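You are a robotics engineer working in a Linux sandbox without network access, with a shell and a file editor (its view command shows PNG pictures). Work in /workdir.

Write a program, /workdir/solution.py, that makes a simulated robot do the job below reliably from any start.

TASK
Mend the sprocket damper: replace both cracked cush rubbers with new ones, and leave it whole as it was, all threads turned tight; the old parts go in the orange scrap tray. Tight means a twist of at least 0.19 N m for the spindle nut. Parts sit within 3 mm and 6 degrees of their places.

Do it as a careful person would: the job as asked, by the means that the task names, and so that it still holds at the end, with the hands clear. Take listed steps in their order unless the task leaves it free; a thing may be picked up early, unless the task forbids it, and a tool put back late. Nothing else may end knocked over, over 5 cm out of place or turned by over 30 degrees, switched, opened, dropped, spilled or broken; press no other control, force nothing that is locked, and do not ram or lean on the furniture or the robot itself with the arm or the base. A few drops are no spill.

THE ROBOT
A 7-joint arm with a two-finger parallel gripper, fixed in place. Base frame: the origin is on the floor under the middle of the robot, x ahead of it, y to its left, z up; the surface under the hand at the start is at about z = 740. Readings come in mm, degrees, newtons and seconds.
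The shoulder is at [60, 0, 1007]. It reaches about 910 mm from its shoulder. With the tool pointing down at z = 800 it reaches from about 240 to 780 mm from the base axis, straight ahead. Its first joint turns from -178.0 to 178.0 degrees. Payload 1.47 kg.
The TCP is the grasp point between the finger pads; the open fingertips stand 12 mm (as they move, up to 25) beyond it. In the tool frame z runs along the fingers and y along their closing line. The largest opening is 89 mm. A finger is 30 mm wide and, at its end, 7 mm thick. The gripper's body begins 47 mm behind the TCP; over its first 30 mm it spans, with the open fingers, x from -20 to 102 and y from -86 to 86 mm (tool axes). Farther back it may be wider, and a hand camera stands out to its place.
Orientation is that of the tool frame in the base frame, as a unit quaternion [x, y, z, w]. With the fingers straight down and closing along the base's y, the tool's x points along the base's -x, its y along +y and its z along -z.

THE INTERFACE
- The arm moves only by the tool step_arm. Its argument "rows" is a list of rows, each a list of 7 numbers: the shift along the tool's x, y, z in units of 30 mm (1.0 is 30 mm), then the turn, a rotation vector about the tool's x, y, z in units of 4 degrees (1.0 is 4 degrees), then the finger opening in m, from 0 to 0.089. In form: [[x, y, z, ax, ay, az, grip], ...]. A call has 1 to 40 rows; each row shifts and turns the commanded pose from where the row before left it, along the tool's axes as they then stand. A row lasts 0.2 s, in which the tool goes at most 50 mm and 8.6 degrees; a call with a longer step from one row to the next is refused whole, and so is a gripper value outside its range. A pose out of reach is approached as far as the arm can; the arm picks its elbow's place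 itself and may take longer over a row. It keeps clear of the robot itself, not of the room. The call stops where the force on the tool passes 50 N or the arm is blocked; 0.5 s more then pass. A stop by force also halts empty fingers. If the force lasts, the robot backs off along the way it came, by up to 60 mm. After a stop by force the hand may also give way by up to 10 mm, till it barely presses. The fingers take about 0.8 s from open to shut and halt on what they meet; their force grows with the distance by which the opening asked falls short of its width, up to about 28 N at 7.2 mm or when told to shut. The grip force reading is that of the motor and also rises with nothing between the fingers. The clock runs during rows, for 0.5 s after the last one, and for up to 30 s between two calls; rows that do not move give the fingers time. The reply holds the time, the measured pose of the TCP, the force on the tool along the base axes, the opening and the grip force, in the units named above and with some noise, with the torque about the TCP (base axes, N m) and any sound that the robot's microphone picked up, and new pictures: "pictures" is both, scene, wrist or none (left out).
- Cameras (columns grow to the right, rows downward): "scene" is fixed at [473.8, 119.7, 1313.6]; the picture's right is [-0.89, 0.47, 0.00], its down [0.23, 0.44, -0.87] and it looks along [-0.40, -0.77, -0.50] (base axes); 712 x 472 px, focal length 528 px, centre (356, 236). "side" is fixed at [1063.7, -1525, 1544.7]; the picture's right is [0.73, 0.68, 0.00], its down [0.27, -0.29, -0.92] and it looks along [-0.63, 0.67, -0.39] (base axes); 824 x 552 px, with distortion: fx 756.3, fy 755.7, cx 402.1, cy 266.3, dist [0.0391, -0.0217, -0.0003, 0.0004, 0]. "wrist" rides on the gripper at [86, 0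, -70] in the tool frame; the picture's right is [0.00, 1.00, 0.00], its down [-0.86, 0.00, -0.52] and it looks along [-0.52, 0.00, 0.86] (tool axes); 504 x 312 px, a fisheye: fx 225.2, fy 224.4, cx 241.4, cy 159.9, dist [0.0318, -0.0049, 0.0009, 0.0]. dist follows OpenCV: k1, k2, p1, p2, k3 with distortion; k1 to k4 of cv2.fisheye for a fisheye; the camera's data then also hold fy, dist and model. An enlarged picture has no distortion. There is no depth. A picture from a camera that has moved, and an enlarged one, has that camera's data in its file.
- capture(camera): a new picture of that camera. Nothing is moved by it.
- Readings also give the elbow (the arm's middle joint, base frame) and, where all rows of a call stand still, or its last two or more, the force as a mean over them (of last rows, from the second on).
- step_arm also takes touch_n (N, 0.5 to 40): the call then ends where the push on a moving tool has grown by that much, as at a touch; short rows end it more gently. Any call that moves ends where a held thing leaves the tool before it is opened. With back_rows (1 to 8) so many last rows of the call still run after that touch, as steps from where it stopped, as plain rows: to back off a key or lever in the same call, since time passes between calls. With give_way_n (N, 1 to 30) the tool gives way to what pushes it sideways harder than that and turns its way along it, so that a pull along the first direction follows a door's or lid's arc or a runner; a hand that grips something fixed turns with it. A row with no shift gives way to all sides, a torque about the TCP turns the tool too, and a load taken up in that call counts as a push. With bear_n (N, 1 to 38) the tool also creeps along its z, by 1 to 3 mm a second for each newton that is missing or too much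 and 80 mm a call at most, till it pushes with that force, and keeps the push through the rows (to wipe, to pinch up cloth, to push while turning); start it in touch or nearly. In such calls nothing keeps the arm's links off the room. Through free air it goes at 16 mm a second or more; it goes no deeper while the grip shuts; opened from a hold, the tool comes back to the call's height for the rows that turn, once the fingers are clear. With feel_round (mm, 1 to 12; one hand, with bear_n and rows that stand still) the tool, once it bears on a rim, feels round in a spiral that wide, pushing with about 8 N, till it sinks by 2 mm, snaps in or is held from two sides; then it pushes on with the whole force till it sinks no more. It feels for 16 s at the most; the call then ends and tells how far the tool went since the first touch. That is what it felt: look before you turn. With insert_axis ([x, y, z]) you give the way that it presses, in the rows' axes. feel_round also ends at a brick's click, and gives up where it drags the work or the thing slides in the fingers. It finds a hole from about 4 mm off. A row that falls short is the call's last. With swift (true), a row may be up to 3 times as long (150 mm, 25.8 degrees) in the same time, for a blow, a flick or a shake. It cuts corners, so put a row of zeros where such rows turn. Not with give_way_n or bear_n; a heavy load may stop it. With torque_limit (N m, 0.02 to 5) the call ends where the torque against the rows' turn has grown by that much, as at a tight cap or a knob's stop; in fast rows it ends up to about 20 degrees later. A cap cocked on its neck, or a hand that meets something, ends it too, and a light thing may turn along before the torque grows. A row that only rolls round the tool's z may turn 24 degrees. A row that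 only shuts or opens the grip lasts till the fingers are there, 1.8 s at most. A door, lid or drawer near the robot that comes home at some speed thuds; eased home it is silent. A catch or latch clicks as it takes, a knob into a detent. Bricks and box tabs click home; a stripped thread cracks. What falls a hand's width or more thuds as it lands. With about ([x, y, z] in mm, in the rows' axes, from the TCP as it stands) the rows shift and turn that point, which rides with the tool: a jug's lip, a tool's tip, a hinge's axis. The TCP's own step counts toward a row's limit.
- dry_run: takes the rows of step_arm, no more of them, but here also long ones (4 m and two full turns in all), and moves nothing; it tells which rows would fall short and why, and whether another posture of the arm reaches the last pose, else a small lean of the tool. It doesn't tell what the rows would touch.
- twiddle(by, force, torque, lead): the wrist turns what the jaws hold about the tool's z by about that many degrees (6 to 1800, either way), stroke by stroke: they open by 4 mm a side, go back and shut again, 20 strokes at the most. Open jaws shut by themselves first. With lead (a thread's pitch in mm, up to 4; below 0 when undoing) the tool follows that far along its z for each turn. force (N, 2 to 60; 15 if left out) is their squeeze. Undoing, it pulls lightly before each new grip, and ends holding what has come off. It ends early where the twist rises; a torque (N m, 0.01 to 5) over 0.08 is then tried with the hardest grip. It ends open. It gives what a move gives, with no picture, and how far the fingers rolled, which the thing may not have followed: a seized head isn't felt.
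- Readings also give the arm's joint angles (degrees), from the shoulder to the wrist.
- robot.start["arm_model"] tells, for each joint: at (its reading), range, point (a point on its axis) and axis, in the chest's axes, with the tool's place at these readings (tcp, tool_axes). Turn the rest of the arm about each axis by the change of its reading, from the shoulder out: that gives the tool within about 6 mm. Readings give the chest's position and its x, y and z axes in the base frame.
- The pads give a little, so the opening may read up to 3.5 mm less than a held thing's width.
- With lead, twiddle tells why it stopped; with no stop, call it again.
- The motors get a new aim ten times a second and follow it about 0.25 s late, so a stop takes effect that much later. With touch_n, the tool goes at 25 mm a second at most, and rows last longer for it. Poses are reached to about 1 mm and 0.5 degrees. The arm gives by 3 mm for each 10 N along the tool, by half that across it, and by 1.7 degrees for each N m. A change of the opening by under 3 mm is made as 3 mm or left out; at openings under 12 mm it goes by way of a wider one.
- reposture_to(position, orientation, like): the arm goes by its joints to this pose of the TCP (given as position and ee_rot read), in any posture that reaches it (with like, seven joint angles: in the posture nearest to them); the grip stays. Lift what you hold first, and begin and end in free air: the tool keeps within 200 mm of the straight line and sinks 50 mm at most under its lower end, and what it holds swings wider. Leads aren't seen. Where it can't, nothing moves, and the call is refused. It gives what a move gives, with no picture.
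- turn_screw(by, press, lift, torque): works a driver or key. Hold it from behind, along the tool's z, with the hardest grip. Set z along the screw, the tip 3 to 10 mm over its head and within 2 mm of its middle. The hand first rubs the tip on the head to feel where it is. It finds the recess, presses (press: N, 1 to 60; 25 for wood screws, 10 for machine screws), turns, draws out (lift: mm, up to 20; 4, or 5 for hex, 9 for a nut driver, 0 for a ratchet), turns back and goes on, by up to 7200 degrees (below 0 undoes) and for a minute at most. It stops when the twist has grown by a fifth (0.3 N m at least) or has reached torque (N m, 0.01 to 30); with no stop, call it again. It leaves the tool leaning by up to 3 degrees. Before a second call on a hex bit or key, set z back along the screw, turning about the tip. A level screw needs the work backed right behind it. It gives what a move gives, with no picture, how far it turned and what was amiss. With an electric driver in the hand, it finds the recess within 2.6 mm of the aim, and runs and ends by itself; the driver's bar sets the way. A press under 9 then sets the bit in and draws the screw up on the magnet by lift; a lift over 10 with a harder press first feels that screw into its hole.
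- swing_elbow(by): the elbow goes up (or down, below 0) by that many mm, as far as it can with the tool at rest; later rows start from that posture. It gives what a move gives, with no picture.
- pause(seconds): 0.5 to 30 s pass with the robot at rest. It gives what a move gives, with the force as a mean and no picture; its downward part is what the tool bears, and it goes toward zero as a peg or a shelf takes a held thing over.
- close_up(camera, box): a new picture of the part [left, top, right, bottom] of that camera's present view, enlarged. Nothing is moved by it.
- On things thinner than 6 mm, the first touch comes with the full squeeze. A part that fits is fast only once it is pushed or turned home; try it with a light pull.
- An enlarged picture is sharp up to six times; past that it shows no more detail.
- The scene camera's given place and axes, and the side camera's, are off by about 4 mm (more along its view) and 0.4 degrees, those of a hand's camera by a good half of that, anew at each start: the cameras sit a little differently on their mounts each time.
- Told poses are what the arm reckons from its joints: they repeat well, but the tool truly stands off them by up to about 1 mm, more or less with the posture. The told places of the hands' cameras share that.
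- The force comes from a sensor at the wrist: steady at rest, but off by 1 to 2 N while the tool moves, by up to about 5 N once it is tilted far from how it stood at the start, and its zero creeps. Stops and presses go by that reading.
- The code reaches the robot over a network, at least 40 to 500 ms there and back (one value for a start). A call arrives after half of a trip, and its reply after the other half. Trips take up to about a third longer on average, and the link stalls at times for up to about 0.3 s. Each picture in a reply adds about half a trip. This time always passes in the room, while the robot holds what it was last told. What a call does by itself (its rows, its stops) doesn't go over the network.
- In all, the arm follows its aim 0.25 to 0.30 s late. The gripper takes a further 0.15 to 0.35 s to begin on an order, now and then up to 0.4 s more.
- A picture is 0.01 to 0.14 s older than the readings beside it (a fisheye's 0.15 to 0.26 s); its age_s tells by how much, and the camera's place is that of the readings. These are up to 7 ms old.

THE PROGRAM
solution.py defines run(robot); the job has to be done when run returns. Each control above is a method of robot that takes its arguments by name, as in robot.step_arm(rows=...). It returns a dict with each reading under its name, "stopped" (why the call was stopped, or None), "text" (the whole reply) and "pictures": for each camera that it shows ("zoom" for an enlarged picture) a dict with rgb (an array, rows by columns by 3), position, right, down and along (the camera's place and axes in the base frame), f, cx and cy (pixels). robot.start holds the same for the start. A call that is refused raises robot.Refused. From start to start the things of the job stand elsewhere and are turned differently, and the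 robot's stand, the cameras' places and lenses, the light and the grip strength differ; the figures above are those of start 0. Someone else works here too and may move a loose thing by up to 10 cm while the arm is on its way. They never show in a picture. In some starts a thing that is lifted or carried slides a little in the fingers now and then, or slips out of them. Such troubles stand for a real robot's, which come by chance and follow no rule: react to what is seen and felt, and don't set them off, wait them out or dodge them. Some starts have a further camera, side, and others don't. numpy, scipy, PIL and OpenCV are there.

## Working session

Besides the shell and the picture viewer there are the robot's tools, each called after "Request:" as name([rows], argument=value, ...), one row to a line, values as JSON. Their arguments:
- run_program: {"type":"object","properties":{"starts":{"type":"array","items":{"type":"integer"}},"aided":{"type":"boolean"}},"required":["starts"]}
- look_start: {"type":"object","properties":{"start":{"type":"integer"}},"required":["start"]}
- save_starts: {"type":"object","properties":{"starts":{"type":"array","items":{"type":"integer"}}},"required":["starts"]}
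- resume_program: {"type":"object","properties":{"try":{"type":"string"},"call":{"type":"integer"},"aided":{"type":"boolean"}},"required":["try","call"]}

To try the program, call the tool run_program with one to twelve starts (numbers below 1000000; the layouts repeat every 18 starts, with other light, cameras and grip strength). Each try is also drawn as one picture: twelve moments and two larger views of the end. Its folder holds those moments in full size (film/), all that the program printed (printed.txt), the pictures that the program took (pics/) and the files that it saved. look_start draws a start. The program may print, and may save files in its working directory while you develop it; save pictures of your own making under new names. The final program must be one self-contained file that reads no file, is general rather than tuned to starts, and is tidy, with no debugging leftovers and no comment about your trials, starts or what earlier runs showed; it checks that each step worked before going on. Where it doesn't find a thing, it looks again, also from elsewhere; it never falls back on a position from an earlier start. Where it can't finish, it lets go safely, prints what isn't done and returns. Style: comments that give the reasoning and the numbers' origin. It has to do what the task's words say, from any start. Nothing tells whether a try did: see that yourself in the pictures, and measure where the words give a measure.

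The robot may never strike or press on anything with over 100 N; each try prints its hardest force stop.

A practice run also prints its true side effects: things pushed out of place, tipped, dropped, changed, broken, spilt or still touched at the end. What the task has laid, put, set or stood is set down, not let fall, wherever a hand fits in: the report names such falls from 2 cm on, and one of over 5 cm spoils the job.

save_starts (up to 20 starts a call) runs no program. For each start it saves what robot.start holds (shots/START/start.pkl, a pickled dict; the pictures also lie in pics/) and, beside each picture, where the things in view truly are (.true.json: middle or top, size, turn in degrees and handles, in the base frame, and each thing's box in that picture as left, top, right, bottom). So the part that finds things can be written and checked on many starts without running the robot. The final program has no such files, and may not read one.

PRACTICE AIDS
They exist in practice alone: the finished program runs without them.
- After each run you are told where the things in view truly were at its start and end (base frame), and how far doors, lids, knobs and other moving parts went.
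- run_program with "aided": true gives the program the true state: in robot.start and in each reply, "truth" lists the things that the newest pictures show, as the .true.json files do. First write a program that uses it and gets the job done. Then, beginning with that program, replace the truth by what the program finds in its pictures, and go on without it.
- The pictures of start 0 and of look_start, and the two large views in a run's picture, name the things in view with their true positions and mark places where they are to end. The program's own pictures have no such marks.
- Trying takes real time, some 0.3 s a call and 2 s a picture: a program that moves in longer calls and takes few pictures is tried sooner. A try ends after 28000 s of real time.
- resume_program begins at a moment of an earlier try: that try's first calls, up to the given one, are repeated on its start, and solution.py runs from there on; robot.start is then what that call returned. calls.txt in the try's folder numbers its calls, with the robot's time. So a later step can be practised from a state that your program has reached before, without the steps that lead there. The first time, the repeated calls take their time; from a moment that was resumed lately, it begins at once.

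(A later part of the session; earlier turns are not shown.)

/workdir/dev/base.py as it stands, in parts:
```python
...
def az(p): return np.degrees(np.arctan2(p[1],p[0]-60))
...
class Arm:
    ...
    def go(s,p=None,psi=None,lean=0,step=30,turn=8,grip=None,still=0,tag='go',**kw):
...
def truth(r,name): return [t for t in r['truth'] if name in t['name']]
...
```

View /workdir/runs/012_start0/film.png

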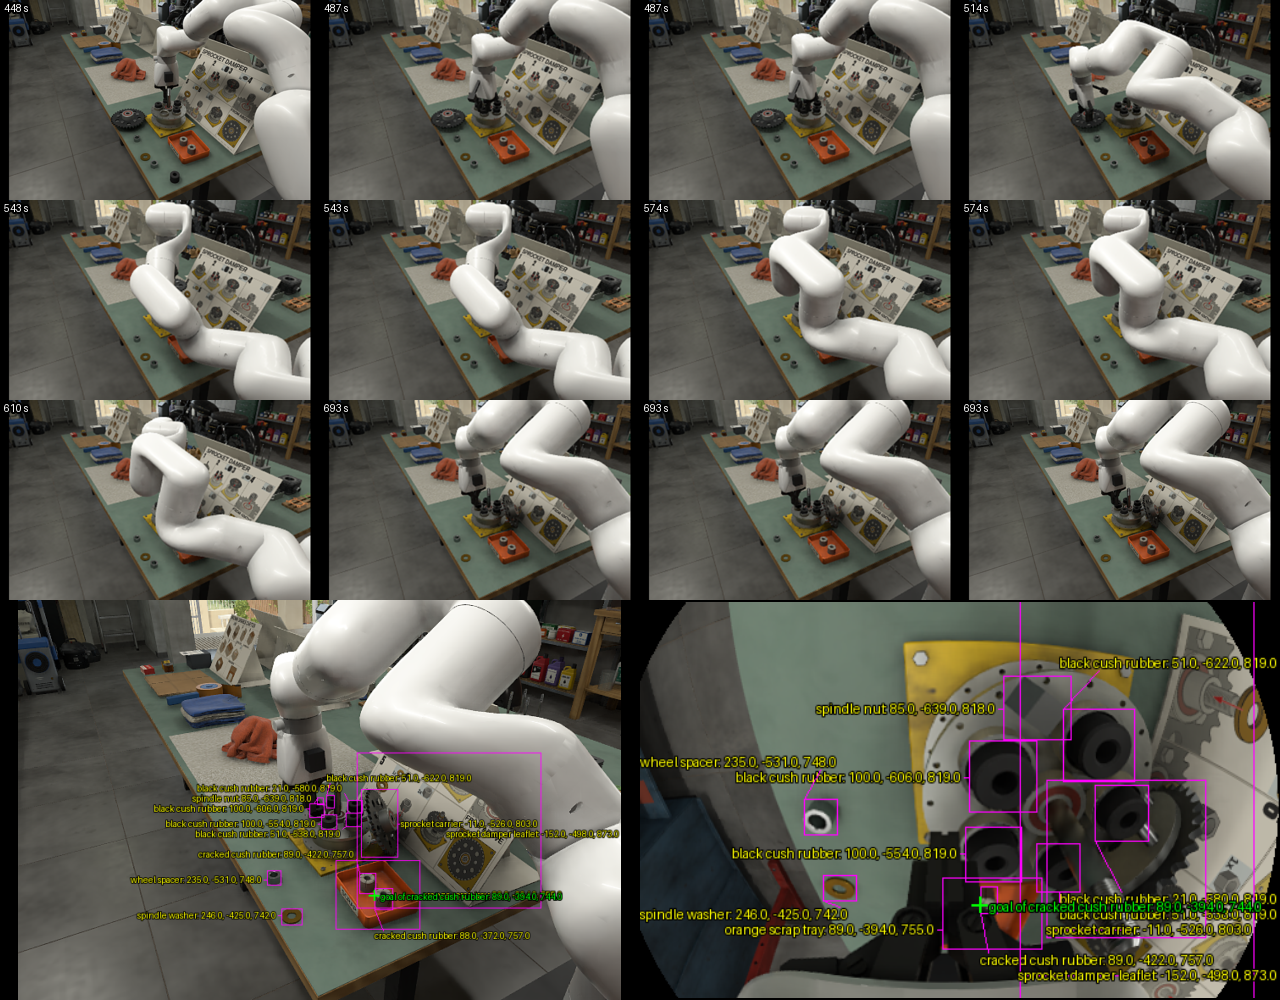

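```bash
cd /workdir && paste runs/011_start0/calls.txt runs/012_start0/calls.txt | awk '{d=$6-$2; if (d-p>0.35||d-p<-0.35) print; p=d}' | head -40
```

```text
209 479.8 s step_arm	209 486.7 s step_arm
211 481.1 s step_arm	211 488.8 s step_arm
214 487.1 s step_arm	214 494.6 s step_arm
228 511.5 s step_arm	228 521.3 s step_arm
232 522.3 s step_arm	232 543.4 s step_arm
234 523.5 s step_arm	234 546.1 s step_arm
244 544.9 s step_arm	244 573.9 s step_arm
256 567.5 s step_arm	256 609.5 s step_arm
259 570.0 s step_arm	259 612.8 s step_arm
268 604.3 s step_arm	268 638.2 s step_arm
269 604.4 s capture	269 693.3 s twiddle
	271 693.4 s close_up
```

```bash
mkdir -p /workdir/src && cd /workdir && cat > dev/survey.py <<'E'
def run(robot):
    a=Arm(robot)
    c=np.array(truth(robot.start,'carrier')[0]['centre'])+[4,-3,0]
    A=az(c)
    q=a.last['joint angles'][6]
    qs=[135,45,-45,-135] if q>0 else [-135,-45,45,135]
    a.show=lambda *k:None
    a.go([c[0],c[1],1050],A-qs[0]); 
    out=[]
    for q in qs:
        a.go([c[0],c[1],1010],A-q,still=1,pictures='wrist')
        w=a.last['pictures']['wrist']
        z=robot.close_up(camera='wrist',box=[w['cx']-80,w['cy']-125,w['cx']+80,w['cy']+35])
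        z2=robot.close_up(camera='wrist',box=[w['cx']-42,w['cy']-72,w['cx']+42,w['cy']+12])
        out.append((a.last,z,z2))
    pickle.dump((robot.start,out),open('survey.pkl','wb'))
E
cat dev/base.py dev/survey.py > solution.py
```

```text
(no output)
```

Request:
run_program(starts=[19,20,22,24,27,28,29,31,33,35], aided=true)

```text
start 19: the program ran to its end; ended at 13 s after 13 calls; force stops 0; side effects: none; picture: runs/013_start19/film.png
truly, at the start (base frame, mm): black cush rubber middle [274.0, -343.0, 753.0], turned 85.0 degrees; black cush rubber middle [506.0, -400.0, 819.0], turned 180.0 degrees; black cush rubber middle [462.0, -289.0, 753.0], turned 10.0 degrees; black cush rubber middle [438.0, -449.0, 819.0], turned 180.0 degrees; sprocket carrier middle [480.0, -435.0, 840.0], turned 180.0 degrees; wheel spacer middle [480.0, -435.0, 874.0], turned 180.0 degrees; spindle washer middle [480.0, -435.0, 884.0], turned 180.0 degrees; spindle nut middle [480.0, -435.0, 893.0], turned 180.0 degrees; cracked cush rubber middle [522.0, -449.0, 819.0], turned 180.0 degrees; cracked cush rubber middle [454.0, -399.0, 819.0], turned 180.0 degrees; w scrap top [260.0, -463.0, 744.0], turned -179.0 degrees; orange scrap tray middle [260.0, -463.0, 755.0], turned -179.0 degrees; sprocket damper leaflet middle [431.0, -647.0, 873.0], turned 179.0 degrees
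truly, at the end (base frame, mm): black cush rubber middle [274.0, -343.0, 753.0], turned 85.0 degrees; black cush rubber middle [506.0, -400.0, 819.0], turned 180.0 degrees; black cush rubber middle [462.0, -289.0, 753.0], turned 10.0 degrees; black cush rubber middle [438.0, -449.0, 819.0], turned 180.0 degrees; sprocket carrier middle [480.0, -435.0, 840.0], turned 180.0 degrees; wheel spacer middle [480.0, -435.0, 874.0], turned 180.0 degrees; spindle washer middle [480.0, -435.0, 884.0], turned 180.0 degrees; spindle nut middle [480.0, -435.0, 893.0], turned 180.0 degrees; cracked cush rubber middle [522.0, -449.0, 819.0], turned 180.0 degrees; cracked cush rubber middle [454.0, -399.0, 819.0], turned 180.0 degrees; w scrap top [260.0, -463.0, 744.0], turned -179.0 degrees; sprocket damper leaflet middle [431.0, -647.0, 873.0], turned 179.0 degrees; orange scrap tray middle [260.0, -463.0, 755.0], turned -179.0 degrees

start 20: the program ran to its end; ended at 19 s after 13 calls; force stops 0; side effects: none; picture: runs/013_start20/film.png
truly, at the start (base frame, mm): black cush rubber middle [421.0, 49.0, 753.0], turned 73.0 degrees; black cush rubber middle [420.0, 286.0, 819.0], turned -45.0 degrees; black cush rubber middle [409.0, 126.0, 753.0], turned 167.0 degrees; black cush rubber middle [502.0, 273.0, 819.0], turned -45.0 degrees; sprocket carrier middle [463.0, 293.0, 840.0], turned -45.0 degrees; wheel spacer middle [463.0, 293.0, 874.0], turned -45.0 degrees; spindle washer middle [463.0, 293.0, 884.0], turned -45.0 degrees; spindle nut middle [463.0, 293.0, 893.0], turned -45.0 degrees; cracked cush rubber middle [443.0, 333.0, 819.0], turned -45.0 degrees; cracked cush rubber middle [456.0, 250.0, 819.0], turned -45.0 degrees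; w scrap top [562.0, 124.0, 744.0], turned -48.0 degrees; orange scrap tray middle [562.0, 124.0, 755.0], turned -48.0 degrees; sprocket damper leaflet middle [598.0, 443.0, 873.0], turned -47.0 degrees
truly, at the end (base frame, mm): black cush rubber middle [421.0, 49.0, 753.0], turned 73.0 degrees; black cush rubber middle [420.0, 286.0, 819.0], turned -45.0 degrees; black cush rubber middle [409.0, 126.0, 753.0], turned 167.0 degrees; black cush rubber middle [502.0, 273.0, 819.0], turned -45.0 degrees; sprocket carrier middle [463.0, 293.0, 840.0], turned -45.0 degrees; wheel spacer middle [463.0, 293.0, 874.0], turned -45.0 degrees; spindle washer middle [463.0, 293.0, 884.0], turned -45.0 degrees; spindle nut middle [463.0, 293.0, 893.0], turned -45.0 degrees; cracked cush rubber middle [443.0, 333.0, 819.0], turned -45.0 degrees; cracked cush rubber middle [456.0, 250.0, 819.0], turned -45.0 degrees; w scrap top [562.0, 124.0, 744.0], turned -48.0 degrees; sprocket damper leaflet middle [598.0, 443.0, 873.0], turned -47.0 degrees; orange scrap tray middle [562.0, 124.0, 755.0], turned -48.0 degrees

start 22: the program ran to its end; ended at 15 s after 13 calls; force stops 0; side effects: none; picture: runs/013_start22/film.png
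truly, at the start (base frame, mm): black cush rubber middle [-40.0, -548.0, 753.0], turned 71.0 degrees; black cush rubber middle [145.0, -561.0, 819.0], turned -135.0 degrees; black cush rubber middle [-128.0, -630.0, 753.0], turned 127.0 degrees; sprocket carrier middle [152.0, -605.0, 840.0], turned -135.0 degrees; wheel spacer middle [152.0, -605.0, 874.0], turned -135.0 degrees; spindle washer middle [152.0, -605.0, 884.0], turned -135.0 degrees; spindle nut middle [152.0, -605.0, 893.0], turned -135.0 degrees; cracked cush rubber middle [191.0, -585.0, 819.0], turned -135.0 degrees; cracked cush rubber middle [109.0, -598.0, 819.0], turned -135.0 degrees; w scrap top [35.0, -743.0, 744.0], turned -146.0 degrees
truly, at the end (base frame, mm): black cush rubber middle [-40.0, -548.0, 753.0], turned 71.0 degrees; black cush rubber middle [145.0, -561.0, 819.0], turned -135.0 degrees; black cush rubber middle [-128.0, -630.0, 753.0], turned 127.0 degrees; sprocket carrier middle [152.0, -605.0, 840.0], turned -135.0 degrees; wheel spacer middle [152.0, -605.0, 874.0], turned -135.0 degrees; spindle washer middle [152.0, -605.0, 884.0], turned -135.0 degrees; spindle nut middle [152.0, -605.0, 893.0], turned -135.0 degrees; cracked cush rubber middle [191.0, -585.0, 819.0], turned -135.0 degrees; cracked cush rubber middle [109.0, -598.0, 819.0], turned -135.0 degrees; w scrap top [35.0, -743.0, 744.0], turned -146.0 degrees; sprocket damper leaflet middle [306.0, -745.0, 873.0], turned -135.0 degrees; orange scrap tray middle [35.0, -743.0, 755.0], turned -146.0 degrees

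start 24: the program ran to its end; ended at 19 s after 13 calls; force stops 0; side effects: none; picture: runs/013_start24/film.png
truly, at the start (base frame, mm): black cush rubber middle [431.0, 4.0, 753.0], turned 173.0 degrees; black cush rubber middle [549.0, 256.0, 819.0], turned -90.0 degrees; black cush rubber middle [437.0, 262.0, 753.0], turned 141.0 degrees; black cush rubber middle [599.0, 188.0, 819.0], turned -90.0 degrees; sprocket carrier middle [585.0, 230.0, 840.0], turned -90.0 degrees; wheel spacer middle [585.0, 230.0, 874.0], turned -90.0 degrees; spindle washer middle [585.0, 230.0, 884.0], turned -90.0 degrees; spindle nut middle [585.0, 230.0, 893.0], turned -90.0 degrees; cracked cush rubber middle [599.0, 272.0, 819.0], turned -90.0 degrees; cracked cush rubber middle [549.0, 204.0, 819.0], turned -90.0 degrees; w scrap top [586.0, 35.0, 744.0], turned -79.0 degrees; orange scrap tray middle [586.0, 35.0, 755.0], turned -79.0 degrees
truly, at the end (base frame, mm): black cush rubber middle [431.0, 4.0, 753.0], turned 173.0 degrees; black cush rubber middle [549.0, 256.0, 819.0], turned -90.0 degrees; black cush rubber middle [437.0, 262.0, 753.0], turned 141.0 degrees; black cush rubber middle [599.0, 188.0, 819.0], turned -90.0 degrees; sprocket carrier middle [585.0, 230.0, 840.0], turned -90.0 degrees; wheel spacer middle [585.0, 230.0, 874.0], turned -90.0 degrees; spindle washer middle [585.0, 230.0, 884.0], turned -90.0 degrees; spindle nut middle [585.0, 230.0, 893.0], turned -90.0 degrees; cracked cush rubber middle [599.0, 272.0, 819.0], turned -90.0 degrees; cracked cush rubber middle [549.0, 204.0, 819.0], turned -90.0 degrees; w scrap top [586.0, 35.0, 744.0], turned -79.0 degrees; sprocket damper leaflet middle [793.0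, 236.0, 873.0], turned -89.0 degrees; orange scrap tray middle [586.0, 35.0, 755.0], turned -79.0 degrees

start 27: the program ran to its end; ended at 15 s after 13 calls; force stops 0; side effects: none; picture: runs/013_start27/film.png
truly, at the start (base frame, mm): black cush rubber middle [324.0, 432.0, 753.0], turned -77.0 degrees; black cush rubber middle [44.0, 549.0, 819.0], turned 0.0 degrees; black cush rubber middle [158.0, 460.0, 753.0], turned -71.0 degrees; sprocket carrier middle [70.0, 585.0, 840.0], turned 0.0 degrees; wheel spacer middle [70.0, 585.0, 874.0], turned 0.0 degrees; spindle washer middle [70.0, 585.0, 884.0], turned 0.0 degrees; spindle nut middle [70.0, 585.0, 893.0], turned 0.0 degrees; cracked cush rubber middle [28.0, 599.0, 819.0], turned 0.0 degrees; cracked cush rubber middle [96.0, 549.0, 819.0], turned 0.0 degrees; w scrap top [281.0, 559.0, 744.0], turned -131.0 degrees; orange scrap tray middle [281.0, 559.0, 755.0], turned -131.0 degrees
truly, at the end (base frame, mm): black cush rubber middle [324.0, 432.0, 753.0], turned -77.0 degrees; black cush rubber middle [44.0, 549.0, 819.0], turned 0.0 degrees; black cush rubber middle [158.0, 460.0, 753.0], turned -71.0 degrees; sprocket carrier middle [70.0, 585.0, 840.0], turned 0.0 degrees; wheel spacer middle [70.0, 585.0, 874.0], turned 0.0 degrees; spindle washer middle [70.0, 585.0, 884.0], turned 0.0 degrees; spindle nut middle [70.0, 585.0, 893.0], turned 0.0 degrees; cracked cush rubber middle [28.0, 599.0, 819.0], turned 0.0 degrees; cracked cush rubber middle [96.0, 549.0, 819.0], turned 0.0 degrees; w scrap top [281.0, 559.0, 744.0], turned -131.0 degrees; sprocket damper leaflet middle [70.0, 801.0, 873.0], turned 0.0 degrees; orange scrap tray middle [281.0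, 559.0, 755.0], turned -131.0 degrees

start 28: the program ran to its end; ended at 14 s after 13 calls; force stops 0; side effects: none; picture: runs/013_start28/film.png
truly, at the start (base frame, mm): black cush rubber middle [496.0, 107.0, 753.0], turned -139.0 degrees; black cush rubber middle [549.0, 256.0, 819.0], turned -90.0 degrees; black cush rubber middle [658.0, 126.0, 753.0], turned 6.0 degrees; black cush rubber middle [599.0, 188.0, 819.0], turned -90.0 degrees; sprocket carrier middle [585.0, 230.0, 840.0], turned -90.0 degrees; wheel spacer middle [585.0, 230.0, 874.0], turned -90.0 degrees; spindle washer middle [585.0, 230.0, 884.0], turned -90.0 degrees; spindle nut middle [585.0, 230.0, 893.0], turned -90.0 degrees; cracked cush rubber middle [599.0, 272.0, 819.0], turned -90.0 degrees; cracked cush rubber middle [549.0, 204.0, 819.0], turned -90.0 degrees; w scrap top [605.0, 6.0, 744.0], turned -104.0 degrees; orange scrap tray middle [605.0, 6.0, 755.0], turned -104.0 degrees
truly, at the end (base frame, mm): black cush rubber middle [496.0, 107.0, 753.0], turned -139.0 degrees; black cush rubber middle [549.0, 256.0, 819.0], turned -90.0 degrees; black cush rubber middle [658.0, 126.0, 753.0], turned 6.0 degrees; black cush rubber middle [599.0, 188.0, 819.0], turned -90.0 degrees; sprocket carrier middle [585.0, 230.0, 840.0], turned -90.0 degrees; wheel spacer middle [585.0, 230.0, 874.0], turned -90.0 degrees; spindle washer middle [585.0, 230.0, 884.0], turned -90.0 degrees; spindle nut middle [585.0, 230.0, 893.0], turned -90.0 degrees; cracked cush rubber middle [599.0, 272.0, 819.0], turned -90.0 degrees; cracked cush rubber middle [549.0, 204.0, 819.0], turned -90.0 degrees; w scrap top [605.0, 6.0, 744.0], turned -104.0 degrees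; sprocket damper leaflet middle [794.0, 265.0, 873.0], turned -88.0 degrees; orange scrap tray middle [605.0, 6.0, 755.0], turned -104.0 degrees

start 29: the program ran to its end; ended at 17 s after 13 calls; force stops 0; side effects: none; picture: runs/013_start29/film.png
truly, at the start (base frame, mm): black cush rubber middle [435.0, 201.0, 753.0], turned -90.0 degrees; black cush rubber middle [656.0, 150.0, 819.0], turned 180.0 degrees; black cush rubber middle [469.0, 267.0, 753.0], turned 115.0 degrees; sprocket carrier middle [630.0, 115.0, 840.0], turned 180.0 degrees; wheel spacer middle [630.0, 115.0, 874.0], turned 180.0 degrees; spindle washer middle [630.0, 115.0, 884.0], turned 180.0 degrees; spindle nut middle [630.0, 115.0, 893.0], turned 180.0 degrees; cracked cush rubber middle [672.0, 101.0, 819.0], turned 180.0 degrees; cracked cush rubber middle [604.0, 150.0, 819.0], turned 180.0 degrees; w scrap top [445.0, 91.0, 744.0], turned -173.0 degrees; orange scrap tray middle [445.0, 91.0, 755.0], turned -173.0 degrees
truly, at the end (base frame, mm): black cush rubber middle [435.0, 201.0, 753.0], turned -90.0 degrees; black cush rubber middle [656.0, 150.0, 819.0], turned 180.0 degrees; black cush rubber middle [469.0, 267.0, 753.0], turned 115.0 degrees; sprocket carrier middle [630.0, 115.0, 840.0], turned 180.0 degrees; wheel spacer middle [630.0, 115.0, 874.0], turned 180.0 degrees; spindle washer middle [630.0, 115.0, 884.0], turned 180.0 degrees; spindle nut middle [630.0, 115.0, 893.0], turned 180.0 degrees; cracked cush rubber middle [672.0, 101.0, 819.0], turned 180.0 degrees; cracked cush rubber middle [604.0, 150.0, 819.0], turned 180.0 degrees; w scrap top [445.0, 91.0, 744.0], turned -173.0 degrees; sprocket damper leaflet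 middle [645.0, -89.0, 873.0], turned 178.0 degrees; orange scrap tray middle [445.0, 91.0, 755.0], turned -173.0 degrees

start 31: the program ran to its end; ended at 17 s after 13 calls; force stops 0; side effects: none; picture: runs/013_start31/film.png
truly, at the start (base frame, mm): black cush rubber middle [348.0, 343.0, 753.0], turned -135.0 degrees; black cush rubber middle [449.0, 356.0, 819.0], turned -90.0 degrees; black cush rubber middle [323.0, 153.0, 753.0], turned -39.0 degrees; black cush rubber middle [499.0, 288.0, 819.0], turned -90.0 degrees; sprocket carrier middle [485.0, 330.0, 840.0], turned -90.0 degrees; wheel spacer middle [485.0, 330.0, 874.0], turned -90.0 degrees; spindle washer middle [485.0, 330.0, 884.0], turned -90.0 degrees; spindle nut middle [485.0, 330.0, 893.0], turned -90.0 degrees; cracked cush rubber middle [499.0, 372.0, 819.0], turned -90.0 degrees; cracked cush rubber middle [449.0, 304.0, 819.0], turned -90.0 degrees; w scrap top [461.0, 143.0, 744.0], turned 111.0 degrees; orange scrap tray middle [461.0, 143.0, 755.0], turned 111.0 degrees; sprocket damper leaflet middle [699.0, 314.0, 873.0], turned -91.0 degrees
truly, at the end (base frame, mm): black cush rubber middle [348.0, 343.0, 753.0], turned -135.0 degrees; black cush rubber middle [449.0, 356.0, 819.0], turned -90.0 degrees; black cush rubber middle [323.0, 153.0, 753.0], turned -39.0 degrees; black cush rubber middle [499.0, 288.0, 819.0], turned -90.0 degrees; sprocket carrier middle [485.0, 330.0, 840.0], turned -90.0 degrees; wheel spacer middle [485.0, 330.0, 874.0], turned -90.0 degrees; spindle washer middle [485.0, 330.0, 884.0], turned -90.0 degrees; spindle nut middle [485.0, 330.0, 893.0], turned -90.0 degrees; cracked cush rubber middle [499.0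, 372.0, 819.0], turned -90.0 degrees; cracked cush rubber middle [449.0, 304.0, 819.0], turned -90.0 degrees; w scrap top [461.0, 143.0, 744.0], turned 111.0 degrees; sprocket damper leaflet middle [699.0, 314.0, 873.0], turned -91.0 degrees; orange scrap tray middle [461.0, 143.0, 755.0], turned 111.0 degrees

start 33: the program ran to its end; ended at 16 s after 13 calls; force stops 0; side effects: none; picture: runs/013_start33/film.png
truly, at the start (base frame, mm): black cush rubber middle [665.0, 247.0, 753.0], turned 84.0 degrees; black cush rubber middle [656.0, 150.0, 819.0], turned 180.0 degrees; black cush rubber middle [500.0, 211.0, 753.0], turned 103.0 degrees; black cush rubber middle [588.0, 101.0, 819.0], turned 180.0 degrees; sprocket carrier middle [630.0, 115.0, 840.0], turned 180.0 degrees; wheel spacer middle [630.0, 115.0, 874.0], turned 180.0 degrees; spindle washer middle [630.0, 115.0, 884.0], turned 180.0 degrees; spindle nut middle [630.0, 115.0, 893.0], turned 180.0 degrees; cracked cush rubber middle [672.0, 101.0, 819.0], turned 180.0 degrees; cracked cush rubber middle [604.0, 150.0, 819.0], turned 180.0 degrees; w scrap top [441.0, 94.0, 744.0], turned 16.0 degrees; orange scrap tray middle [441.0, 94.0, 755.0], turned 16.0 degrees; sprocket damper leaflet middle [618.0, -98.0, 873.0], turned 180.0 degrees
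truly, at the end (base frame, mm): black cush rubber middle [665.0, 247.0, 753.0], turned 84.0 degrees; black cush rubber middle [656.0, 150.0, 819.0], turned 180.0 degrees; black cush rubber middle [500.0, 211.0, 753.0], turned 103.0 degrees; black cush rubber middle [588.0, 101.0, 819.0], turned 180.0 degrees; sprocket carrier middle [630.0, 115.0, 840.0], turned 180.0 degrees; wheel spacer middle [630.0, 115.0, 874.0], turned 180.0 degrees; spindle washer middle [630.0, 115.0, 884.0], turned 180.0 degrees; spindle nut middle [630.0, 115.0, 893.0], turned 180.0 degrees; cracked cush rubber middle [672.0, 101.0, 819.0], turned 180.0 degrees; cracked cush rubber middle [604.0, 150.0, 819.0], turned 180.0 degrees; w scrap top [441.0, 94.0, 744.0], turned 16.0 degrees; sprocket damper leaflet middle [618.0, -98.0, 873.0], turned 180.0 degrees; orange scrap tray middle [441.0, 94.0, 755.0], turned 16.0 degrees

start 35: the program ran to its end; ended at 16 s after 13 calls; force stops 0; side effects: none; picture: runs/013_start35/film.png
truly, at the start (base frame, mm): black cush rubber middle [201.0, 621.0, 753.0], turned -65.0 degrees; black cush rubber middle [322.0, 606.0, 819.0], turned -135.0 degrees; black cush rubber middle [262.0, 731.0, 753.0], turned -27.0 degrees; black cush rubber middle [309.0, 523.0, 819.0], turned -135.0 degrees; sprocket carrier middle [329.0, 562.0, 840.0], turned -135.0 degrees; wheel spacer middle [329.0, 562.0, 874.0], turned -135.0 degrees; spindle washer middle [329.0, 562.0, 884.0], turned -135.0 degrees; spindle nut middle [329.0, 562.0, 893.0], turned -135.0 degrees; cracked cush rubber middle [285.0, 569.0, 819.0], turned -135.0 degrees; w scrap top [130.0, 490.0, 744.0], turned -126.0 degrees; sprocket damper leaflet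 middle [463.0, 402.0, 873.0], turned -132.0 degrees
truly, at the end (base frame, mm): black cush rubber middle [201.0, 621.0, 753.0], turned -65.0 degrees; black cush rubber middle [322.0, 606.0, 819.0], turned -135.0 degrees; black cush rubber middle [262.0, 731.0, 753.0], turned -27.0 degrees; black cush rubber middle [309.0, 523.0, 819.0], turned -135.0 degrees; sprocket carrier middle [329.0, 562.0, 840.0], turned -135.0 degrees; wheel spacer middle [329.0, 562.0, 874.0], turned -135.0 degrees; spindle washer middle [329.0, 562.0, 884.0], turned -135.0 degrees; spindle nut middle [329.0, 562.0, 893.0], turned -135.0 degrees; cracked cush rubber middle [285.0, 569.0, 819.0], turned -135.0 degrees; w scrap top [130.0, 490.0, 744.0], turned -126.0 degrees; sprocket damper leaflet middle [463.0, 402.0, 873.0], turned -132.0 degrees; orange scrap tray middle [130.0, 490.0, 755.0], turned -126.0 degrees
```

```bash
cd /workdir; ls runs/*/survey.pkl
```

```text
runs/013_start19/survey.pkl
runs/013_start20/survey.pkl
runs/013_start22/survey.pkl
runs/013_start24/survey.pkl
runs/013_start27/survey.pkl
runs/013_start28/survey.pkl
runs/013_start29/survey.pkl
runs/013_start31/survey.pkl
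runs/013_start33/survey.pkl
runs/013_start35/survey.pkl
```

```bash
cd /workdir && ls -la . dev src runs 2>/dev/null | head -120 && cat dev/base.py && cat dev/cam.py && cat dev/survey.py && cat dev/mont.py dev/pr.sh
```

```text
.:
total 44
drwxr-xr-x  8 agent agent 4096 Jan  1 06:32 .
drwxr-xr-x 22 root  root  4096 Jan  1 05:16 ..
drwxr-xr-x  2 agent agent 4096 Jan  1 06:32 dev
drwxr-xr-x  2 agent agent 4096 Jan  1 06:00 pics
drwxr-xr-x 23 agent agent 4096 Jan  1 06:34 runs
drwxr-xr-x 20 agent agent 4096 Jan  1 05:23 shots
-rw-r--r--  1 agent agent 4733 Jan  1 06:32 solution.py
drwxr-xr-x  2 agent agent 4096 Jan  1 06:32 src
drwxr-xr-x  3 agent agent 4096 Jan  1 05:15 start0
-rw-r--r--  1 agent agent 1029 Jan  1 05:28 tab.py

dev:
total 68
drwxr-xr-x 2 agent agent 4096 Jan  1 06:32 .
drwxr-xr-x 8 agent agent 4096 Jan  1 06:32 ..
-rw-r--r-- 1 agent agent 4068 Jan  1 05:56 base.py
-rw-r--r-- 1 agent agent 1409 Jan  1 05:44 cam.py
-rw-r--r-- 1 agent agent 1468 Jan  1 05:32 e1.py
-rw-r--r-- 1 agent agent  731 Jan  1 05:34 e2.py
-rw-r--r-- 1 agent agent  215 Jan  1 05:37 e3.py
-rw-r--r-- 1 agent agent 1574 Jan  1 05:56 e4.py
-rw-r--r-- 1 agent agent 2360 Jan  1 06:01 e5.py
-rw-r--r-- 1 agent agent 2129 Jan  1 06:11 e6.py
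-rw-r--r-- 1 agent agent 1173 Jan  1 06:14 e7.py
-rw-r--r-- 1 agent agent 1977 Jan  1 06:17 e8.py
-rw-r--r-- 1 agent agent  243 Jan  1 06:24 e9.py
-rw-r--r-- 1 agent agent  943 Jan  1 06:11 meas.py
-rw-r--r-- 1 agent agent  594 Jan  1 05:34 mont.py
-rw-r--r-- 1 agent agent  202 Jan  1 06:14 pr.sh
-rw-r--r-- 1 agent agent  665 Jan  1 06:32 survey.py

runs:
total 92
drwxr-xr-x 23 agent agent 4096 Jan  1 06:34 .
drwxr-xr-x  8 agent agent 4096 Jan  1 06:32 ..
drwxr-xr-x  4 agent agent 4096 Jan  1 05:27 002_start4
drwxr-xr-x  4 agent agent 4096 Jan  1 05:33 003_start0
drwxr-xr-x  4 agent agent 4096 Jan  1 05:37 004_start0
drwxr-xr-x  4 agent agent 4096 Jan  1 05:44 005_start0
drwxr-xr-x  4 agent agent 4096 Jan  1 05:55 006_start0
drwxr-xr-x  4 agent agent 4096 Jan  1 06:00 007_start0
drwxr-xr-x  4 agent agent 4096 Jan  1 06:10 008_start0
drwxr-xr-x  4 agent agent 4096 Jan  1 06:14 009_start0
drwxr-xr-x  4 agent agent 4096 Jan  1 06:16 010_start0
drwxr-xr-x  4 agent agent 4096 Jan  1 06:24 011_start0
drwxr-xr-x  4 agent agent 4096 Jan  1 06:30 012_start0
drwxr-xr-x  4 agent agent 4096 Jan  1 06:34 013_start19
drwxr-xr-x  4 agent agent 4096 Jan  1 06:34 013_start20
drwxr-xr-x  4 agent agent 4096 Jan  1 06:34 013_start22
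drwxr-xr-x  4 agent agent 4096 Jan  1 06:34 013_start24
drwxr-xr-x  4 agent agent 4096 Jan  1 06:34 013_start27
drwxr-xr-x  4 agent agent 4096 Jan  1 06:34 013_start28
drwxr-xr-x  4 agent agent 4096 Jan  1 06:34 013_start29
drwxr-xr-x  4 agent agent 4096 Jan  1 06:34 013_start31
drwxr-xr-x  4 agent agent 4096 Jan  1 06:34 013_start33
drwxr-xr-x  4 agent agent 4096 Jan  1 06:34 013_start35

src:
total 8
drwxr-xr-x 2 agent agent 4096 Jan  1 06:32 .
drwxr-xr-x 8 agent agent 4096 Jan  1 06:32 ..
import numpy as np, cv2, pickle, time
from scipy.spatial.transform import Rotation as Rot
np.set_printoptions(precision=2, suppress=True, linewidth=160)
def down(psi, lean=0.0):
    a=np.radians(psi)
    R=np.array([[np.cos(a),np.sin(a),0],[np.sin(a),-np.cos(a),0],[0,0,-1.0]])
    return R@Rot.from_euler('y',lean,degrees=True).as_matrix()
def wrap(a,m=360): return (a+m/2)%m-m/2
def az(p): return np.degrees(np.arctan2(p[1],p[0]-60))
def reach(g): return np.interp(g,[0,12,24,30,36,45,56,70,89],[24.1,24.9,24.9,24.8,24.5,23.3,21.8,18.6,12.2])
class Arm:
    def __init__(s,robot):
        s.r=robot; s.last=robot.start; s.grip=min(0.089,robot.start['finger_gap']/1000)
        if robot.start['gripper_force']>5: s.grip=0
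        s.sync()
    def sync(s): s.cp,s.cR=s.p,s.R
    @property
    def p(s): return np.array(s.last['position'],float)
    @property
    def R(s): return Rot.from_quat(s.last['ee_rot']).as_matrix()
    @property
    def psi(s): R=s.R; return np.degrees(np.arctan2(R[0,1],-R[1,1]))
    @property
    def cpsi(s): R=s.cR; return np.degrees(np.arctan2(R[0,1],-R[1,1]))
    def show(s,tag=''):
        l=s.last
        print(tag,'t',l['t'],'p',l['position'],'e',(s.p-s.cp).round(1),'er',np.degrees(Rot.from_matrix(s.R@s.cR.T).as_rotvec()).round(1),'psi %.1f'%s.psi,'F',l['ft_force'],'T',l['wrist_torque'],'gap',l['finger_gap'],l['gripper_force'],'q7',l['joint angles'][6],'stop',(l['stopped'] or '')[:40])
    def note(s):
        print('   >>',' | '.join(x for x in s.last['text'].split('\n') if x.split(':')[0] not in('t','position','ee_rot','ft_force','wrist_torque','finger_gap','gripper_force','joint angles','elbow','chest position','chest axes')))
    def rows(s,p,psi,lean,step=30,turn=8):
        p0,R0,psi0=s.cp,s.cR,s.cpsi
        q=s.last['joint angles'][6]+wrap(az(p)-az(p0))
        d=min((wrap(psi-psi0)+k for k in(-360,0,360)),key=lambda d:max(abs(q-d),170)*10+abs(d))
        tilt0=Rot.from_matrix(down(psi0).T@R0).as_rotvec(degrees=True); tilt1=np.array([0,lean,0])
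        n=max(1,int(np.ceil(max(np.linalg.norm(p-p0)/step,(abs(d)+np.linalg.norm(tilt1-tilt0))/turn))))
        out=[];Rk=R0
        for k in range(1,n+1):
            Rn=down(psi0+d*k/n)@Rot.from_rotvec(tilt0+(tilt1-tilt0)*k/n,degrees=True).as_matrix()
            out.append([*(Rk.T@(p-p0)/n/30),*(Rot.from_matrix(Rk.T@Rn).as_rotvec(degrees=True)/4),s.grip]); Rk=Rn
        return [[float(v) for v in r] for r in out]
    def go(s,p=None,psi=None,lean=0,step=30,turn=8,grip=None,still=0,tag='go',**kw):
        if grip is not None: s.grip=grip/1000
        p=s.cp if p is None else np.array(p,float); psi=s.cpsi if psi is None else psi
        p0=s.cp
        rows=s.rows(p,psi,lean,step,turn)+[[0]*6+[s.grip]]*still
        for i in range(0,len(rows),40):
            s.last=s.r.step_arm(rows=rows[i:i+40],**kw)
            if s.last['stopped']: break
        s.cp,s.cR=p,down(psi,lean)
        if s.last['stopped'] or 'bear_n' in kw or 'give_way_n' in kw:
            if 'touch_n' in kw:
                d=(p-p0)/np.linalg.norm(p-p0); s.cp=p0+d*((s.p-p0)@d)
            else: s.sync()
        s.show(tag)
        if s.last['stopped'] and 'touch_n' not in kw: s.note()
        if np.linalg.norm(s.p-s.cp)>12 or abs(wrap(s.psi-s.cpsi))>4: s.note(); raise RuntimeError('off course')
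        return s.last
    def up(s,dz,**kw): return s.go(s.cp+[0,0,dz],**kw)
    def jaw(s,g,n=1,**kw):
        s.grip=g/1000
        s.last=s.r.step_arm(rows=[[0]*6+[s.grip]]*n,**kw); s.show('jaw %g'%g); return s.last
    def pause(s,t=0.5): s.last=s.r.pause(seconds=t); s.show('pause')
    def tw(s,**kw):
        s.last=s.r.twiddle(**kw); s.show('twiddle %s'%kw); s.note(); s.sync()
        s.grip=0 if s.last['gripper_force']>4 else s.last['finger_gap']/1000
    def zoom(s,box=(171,90,311,230),cam='wrist'): return s.r.close_up(camera=cam,box=list(box))
def truth(r,name): return [t for t in r['truth'] if name in t['name']]
def tell(r,*names):
    for t in r['truth']:
        if any(n in t['name'] for n in names): print('    T',t['name'],t['centre'],t['yaw'],t['tilt'])
import numpy as np, cv2, json, pickle
def loadpic(stem):
    d=json.load(open(stem+'.json')); d={k:(np.array(v) if isinstance(v,list) else v) for k,v in d.items()}
    d['rgb']=cv2.imread(stem+'.png')[...,::-1].copy(); return d
def project(c,P):
    Q=np.asarray(P,float)-c['position']
    x,y,z=Q@c['right'],Q@c['down'],Q@c['along']
    m=c.get('model'); k=c.get('dist')
    if m=='fisheye':
        r=np.hypot(x,y)+1e-9; th=np.arctan2(r,z); t2=th*th
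        s=th*(1+t2*(k[0]+t2*(k[1]+t2*(k[2]+t2*k[3]))))/r; u,v=x*s,y*s
    else:
        z=np.where(z>1,z,np.nan); u,v=x/z,y/z
        if m:
            r2=u*u+v*v; s=1+r2*(k[0]+r2*(k[1]+r2*k[4]))
            u,v=u*s+2*k[2]*u*v+k[3]*(r2+2*u*u),v*s+k[2]*(r2+2*v*v)+2*k[3]*u*v
    return np.stack([c['f']*u+c['cx'],c.get('fy',c['f'])*v+c['cy']],-1)
def ortho(c,centre,z,half,res,yaw=0):
    g=np.arange(-half,half+res/2,res); X,Y=np.meshgrid(g,-g); a=np.radians(yaw)
    P=np.stack([centre[0]+X*np.cos(a)-Y*np.sin(a),centre[1]+X*np.sin(a)+Y*np.cos(a),np.full_like(X,z)],-1)
    uv=np.nan_to_num(project(c,P),nan=-1e4).astype(np.float32)
    return cv2.remap(c['rgb'],uv[...,0],uv[...,1],cv2.INTER_CUBIC)
def things(i):
    import glob
    T=[]
    for f in glob.glob(f'/workdir/shots/{i}/pics/*.true.json'):
        for t in json.load(open(f))['things']:
            t={k:v for k,v in t.items() if k!='box'}
            if t not in T: T.append(t)
    return T
def run(robot):
    a=Arm(robot)
    c=np.array(truth(robot.start,'carrier')[0]['centre'])+[4,-3,0]
    A=az(c)
    q=a.last['joint angles'][6]
    qs=[135,45,-45,-135] if q>0 else [-135,-45,45,135]
    a.show=lambda *k:None
    a.go([c[0],c[1],1050],A-qs[0]); 
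    out=[]
    for q in qs:
        a.go([c[0],c[1],1010],A-q,still=1,pictures='wrist')
        w=a.last['pictures']['wrist']
        z=robot.close_up(camera='wrist',box=[w['cx']-80,w['cy']-125,w['cx']+80,w['cy']+35])
        z2=robot.close_up(camera='wrist',box=[w['cx']-42,w['cy']-72,w['cx']+42,w['cy']+12])
        out.append((a.last,z,z2))
    pickle.dump((robot.start,out),open('survey.pkl','wb'))
import sys,cv2,numpy as np
# usage: mont.py out cols height files...
out,cols,H=sys.argv[1],int(sys.argv[2]),int(sys.argv[3])
ims=[]
for f in sys.argv[4:]:
    im=cv2.imread(f); s=H/im.shape[0]
    im=cv2.resize(im,None,fx=s,fy=s,interpolation=cv2.INTER_CUBIC if s>1 else cv2.INTER_AREA)
    cv2.putText(im,f.split('/')[-1][:-4],(4,16),0,0.5,(0,255,255),1); ims.append(im)
rows=[np.hstack([cv2.resize(i,(i.shape[1],H)) for i in ims[k:k+cols]]) for k in range(0,len(ims),cols)]
W=max(r.shape[1] for r in rows)
cv2.imwrite(out,np.vstack([np.pad(r,((0,0),(0,W-r.shape[1]),(0,0))) for r in rows]))
R=${1:-$(ls -d runs/* | tail -1)}; cat $R/printed.txt | sed 's/ er \[[^]]*\]//; s/ stop $//; s/ T \[[^]]*\]//; s/joints allow a turn about the tool.s z of: //' | cut -c1-220; tail -2 $R/calls.txt; date
```

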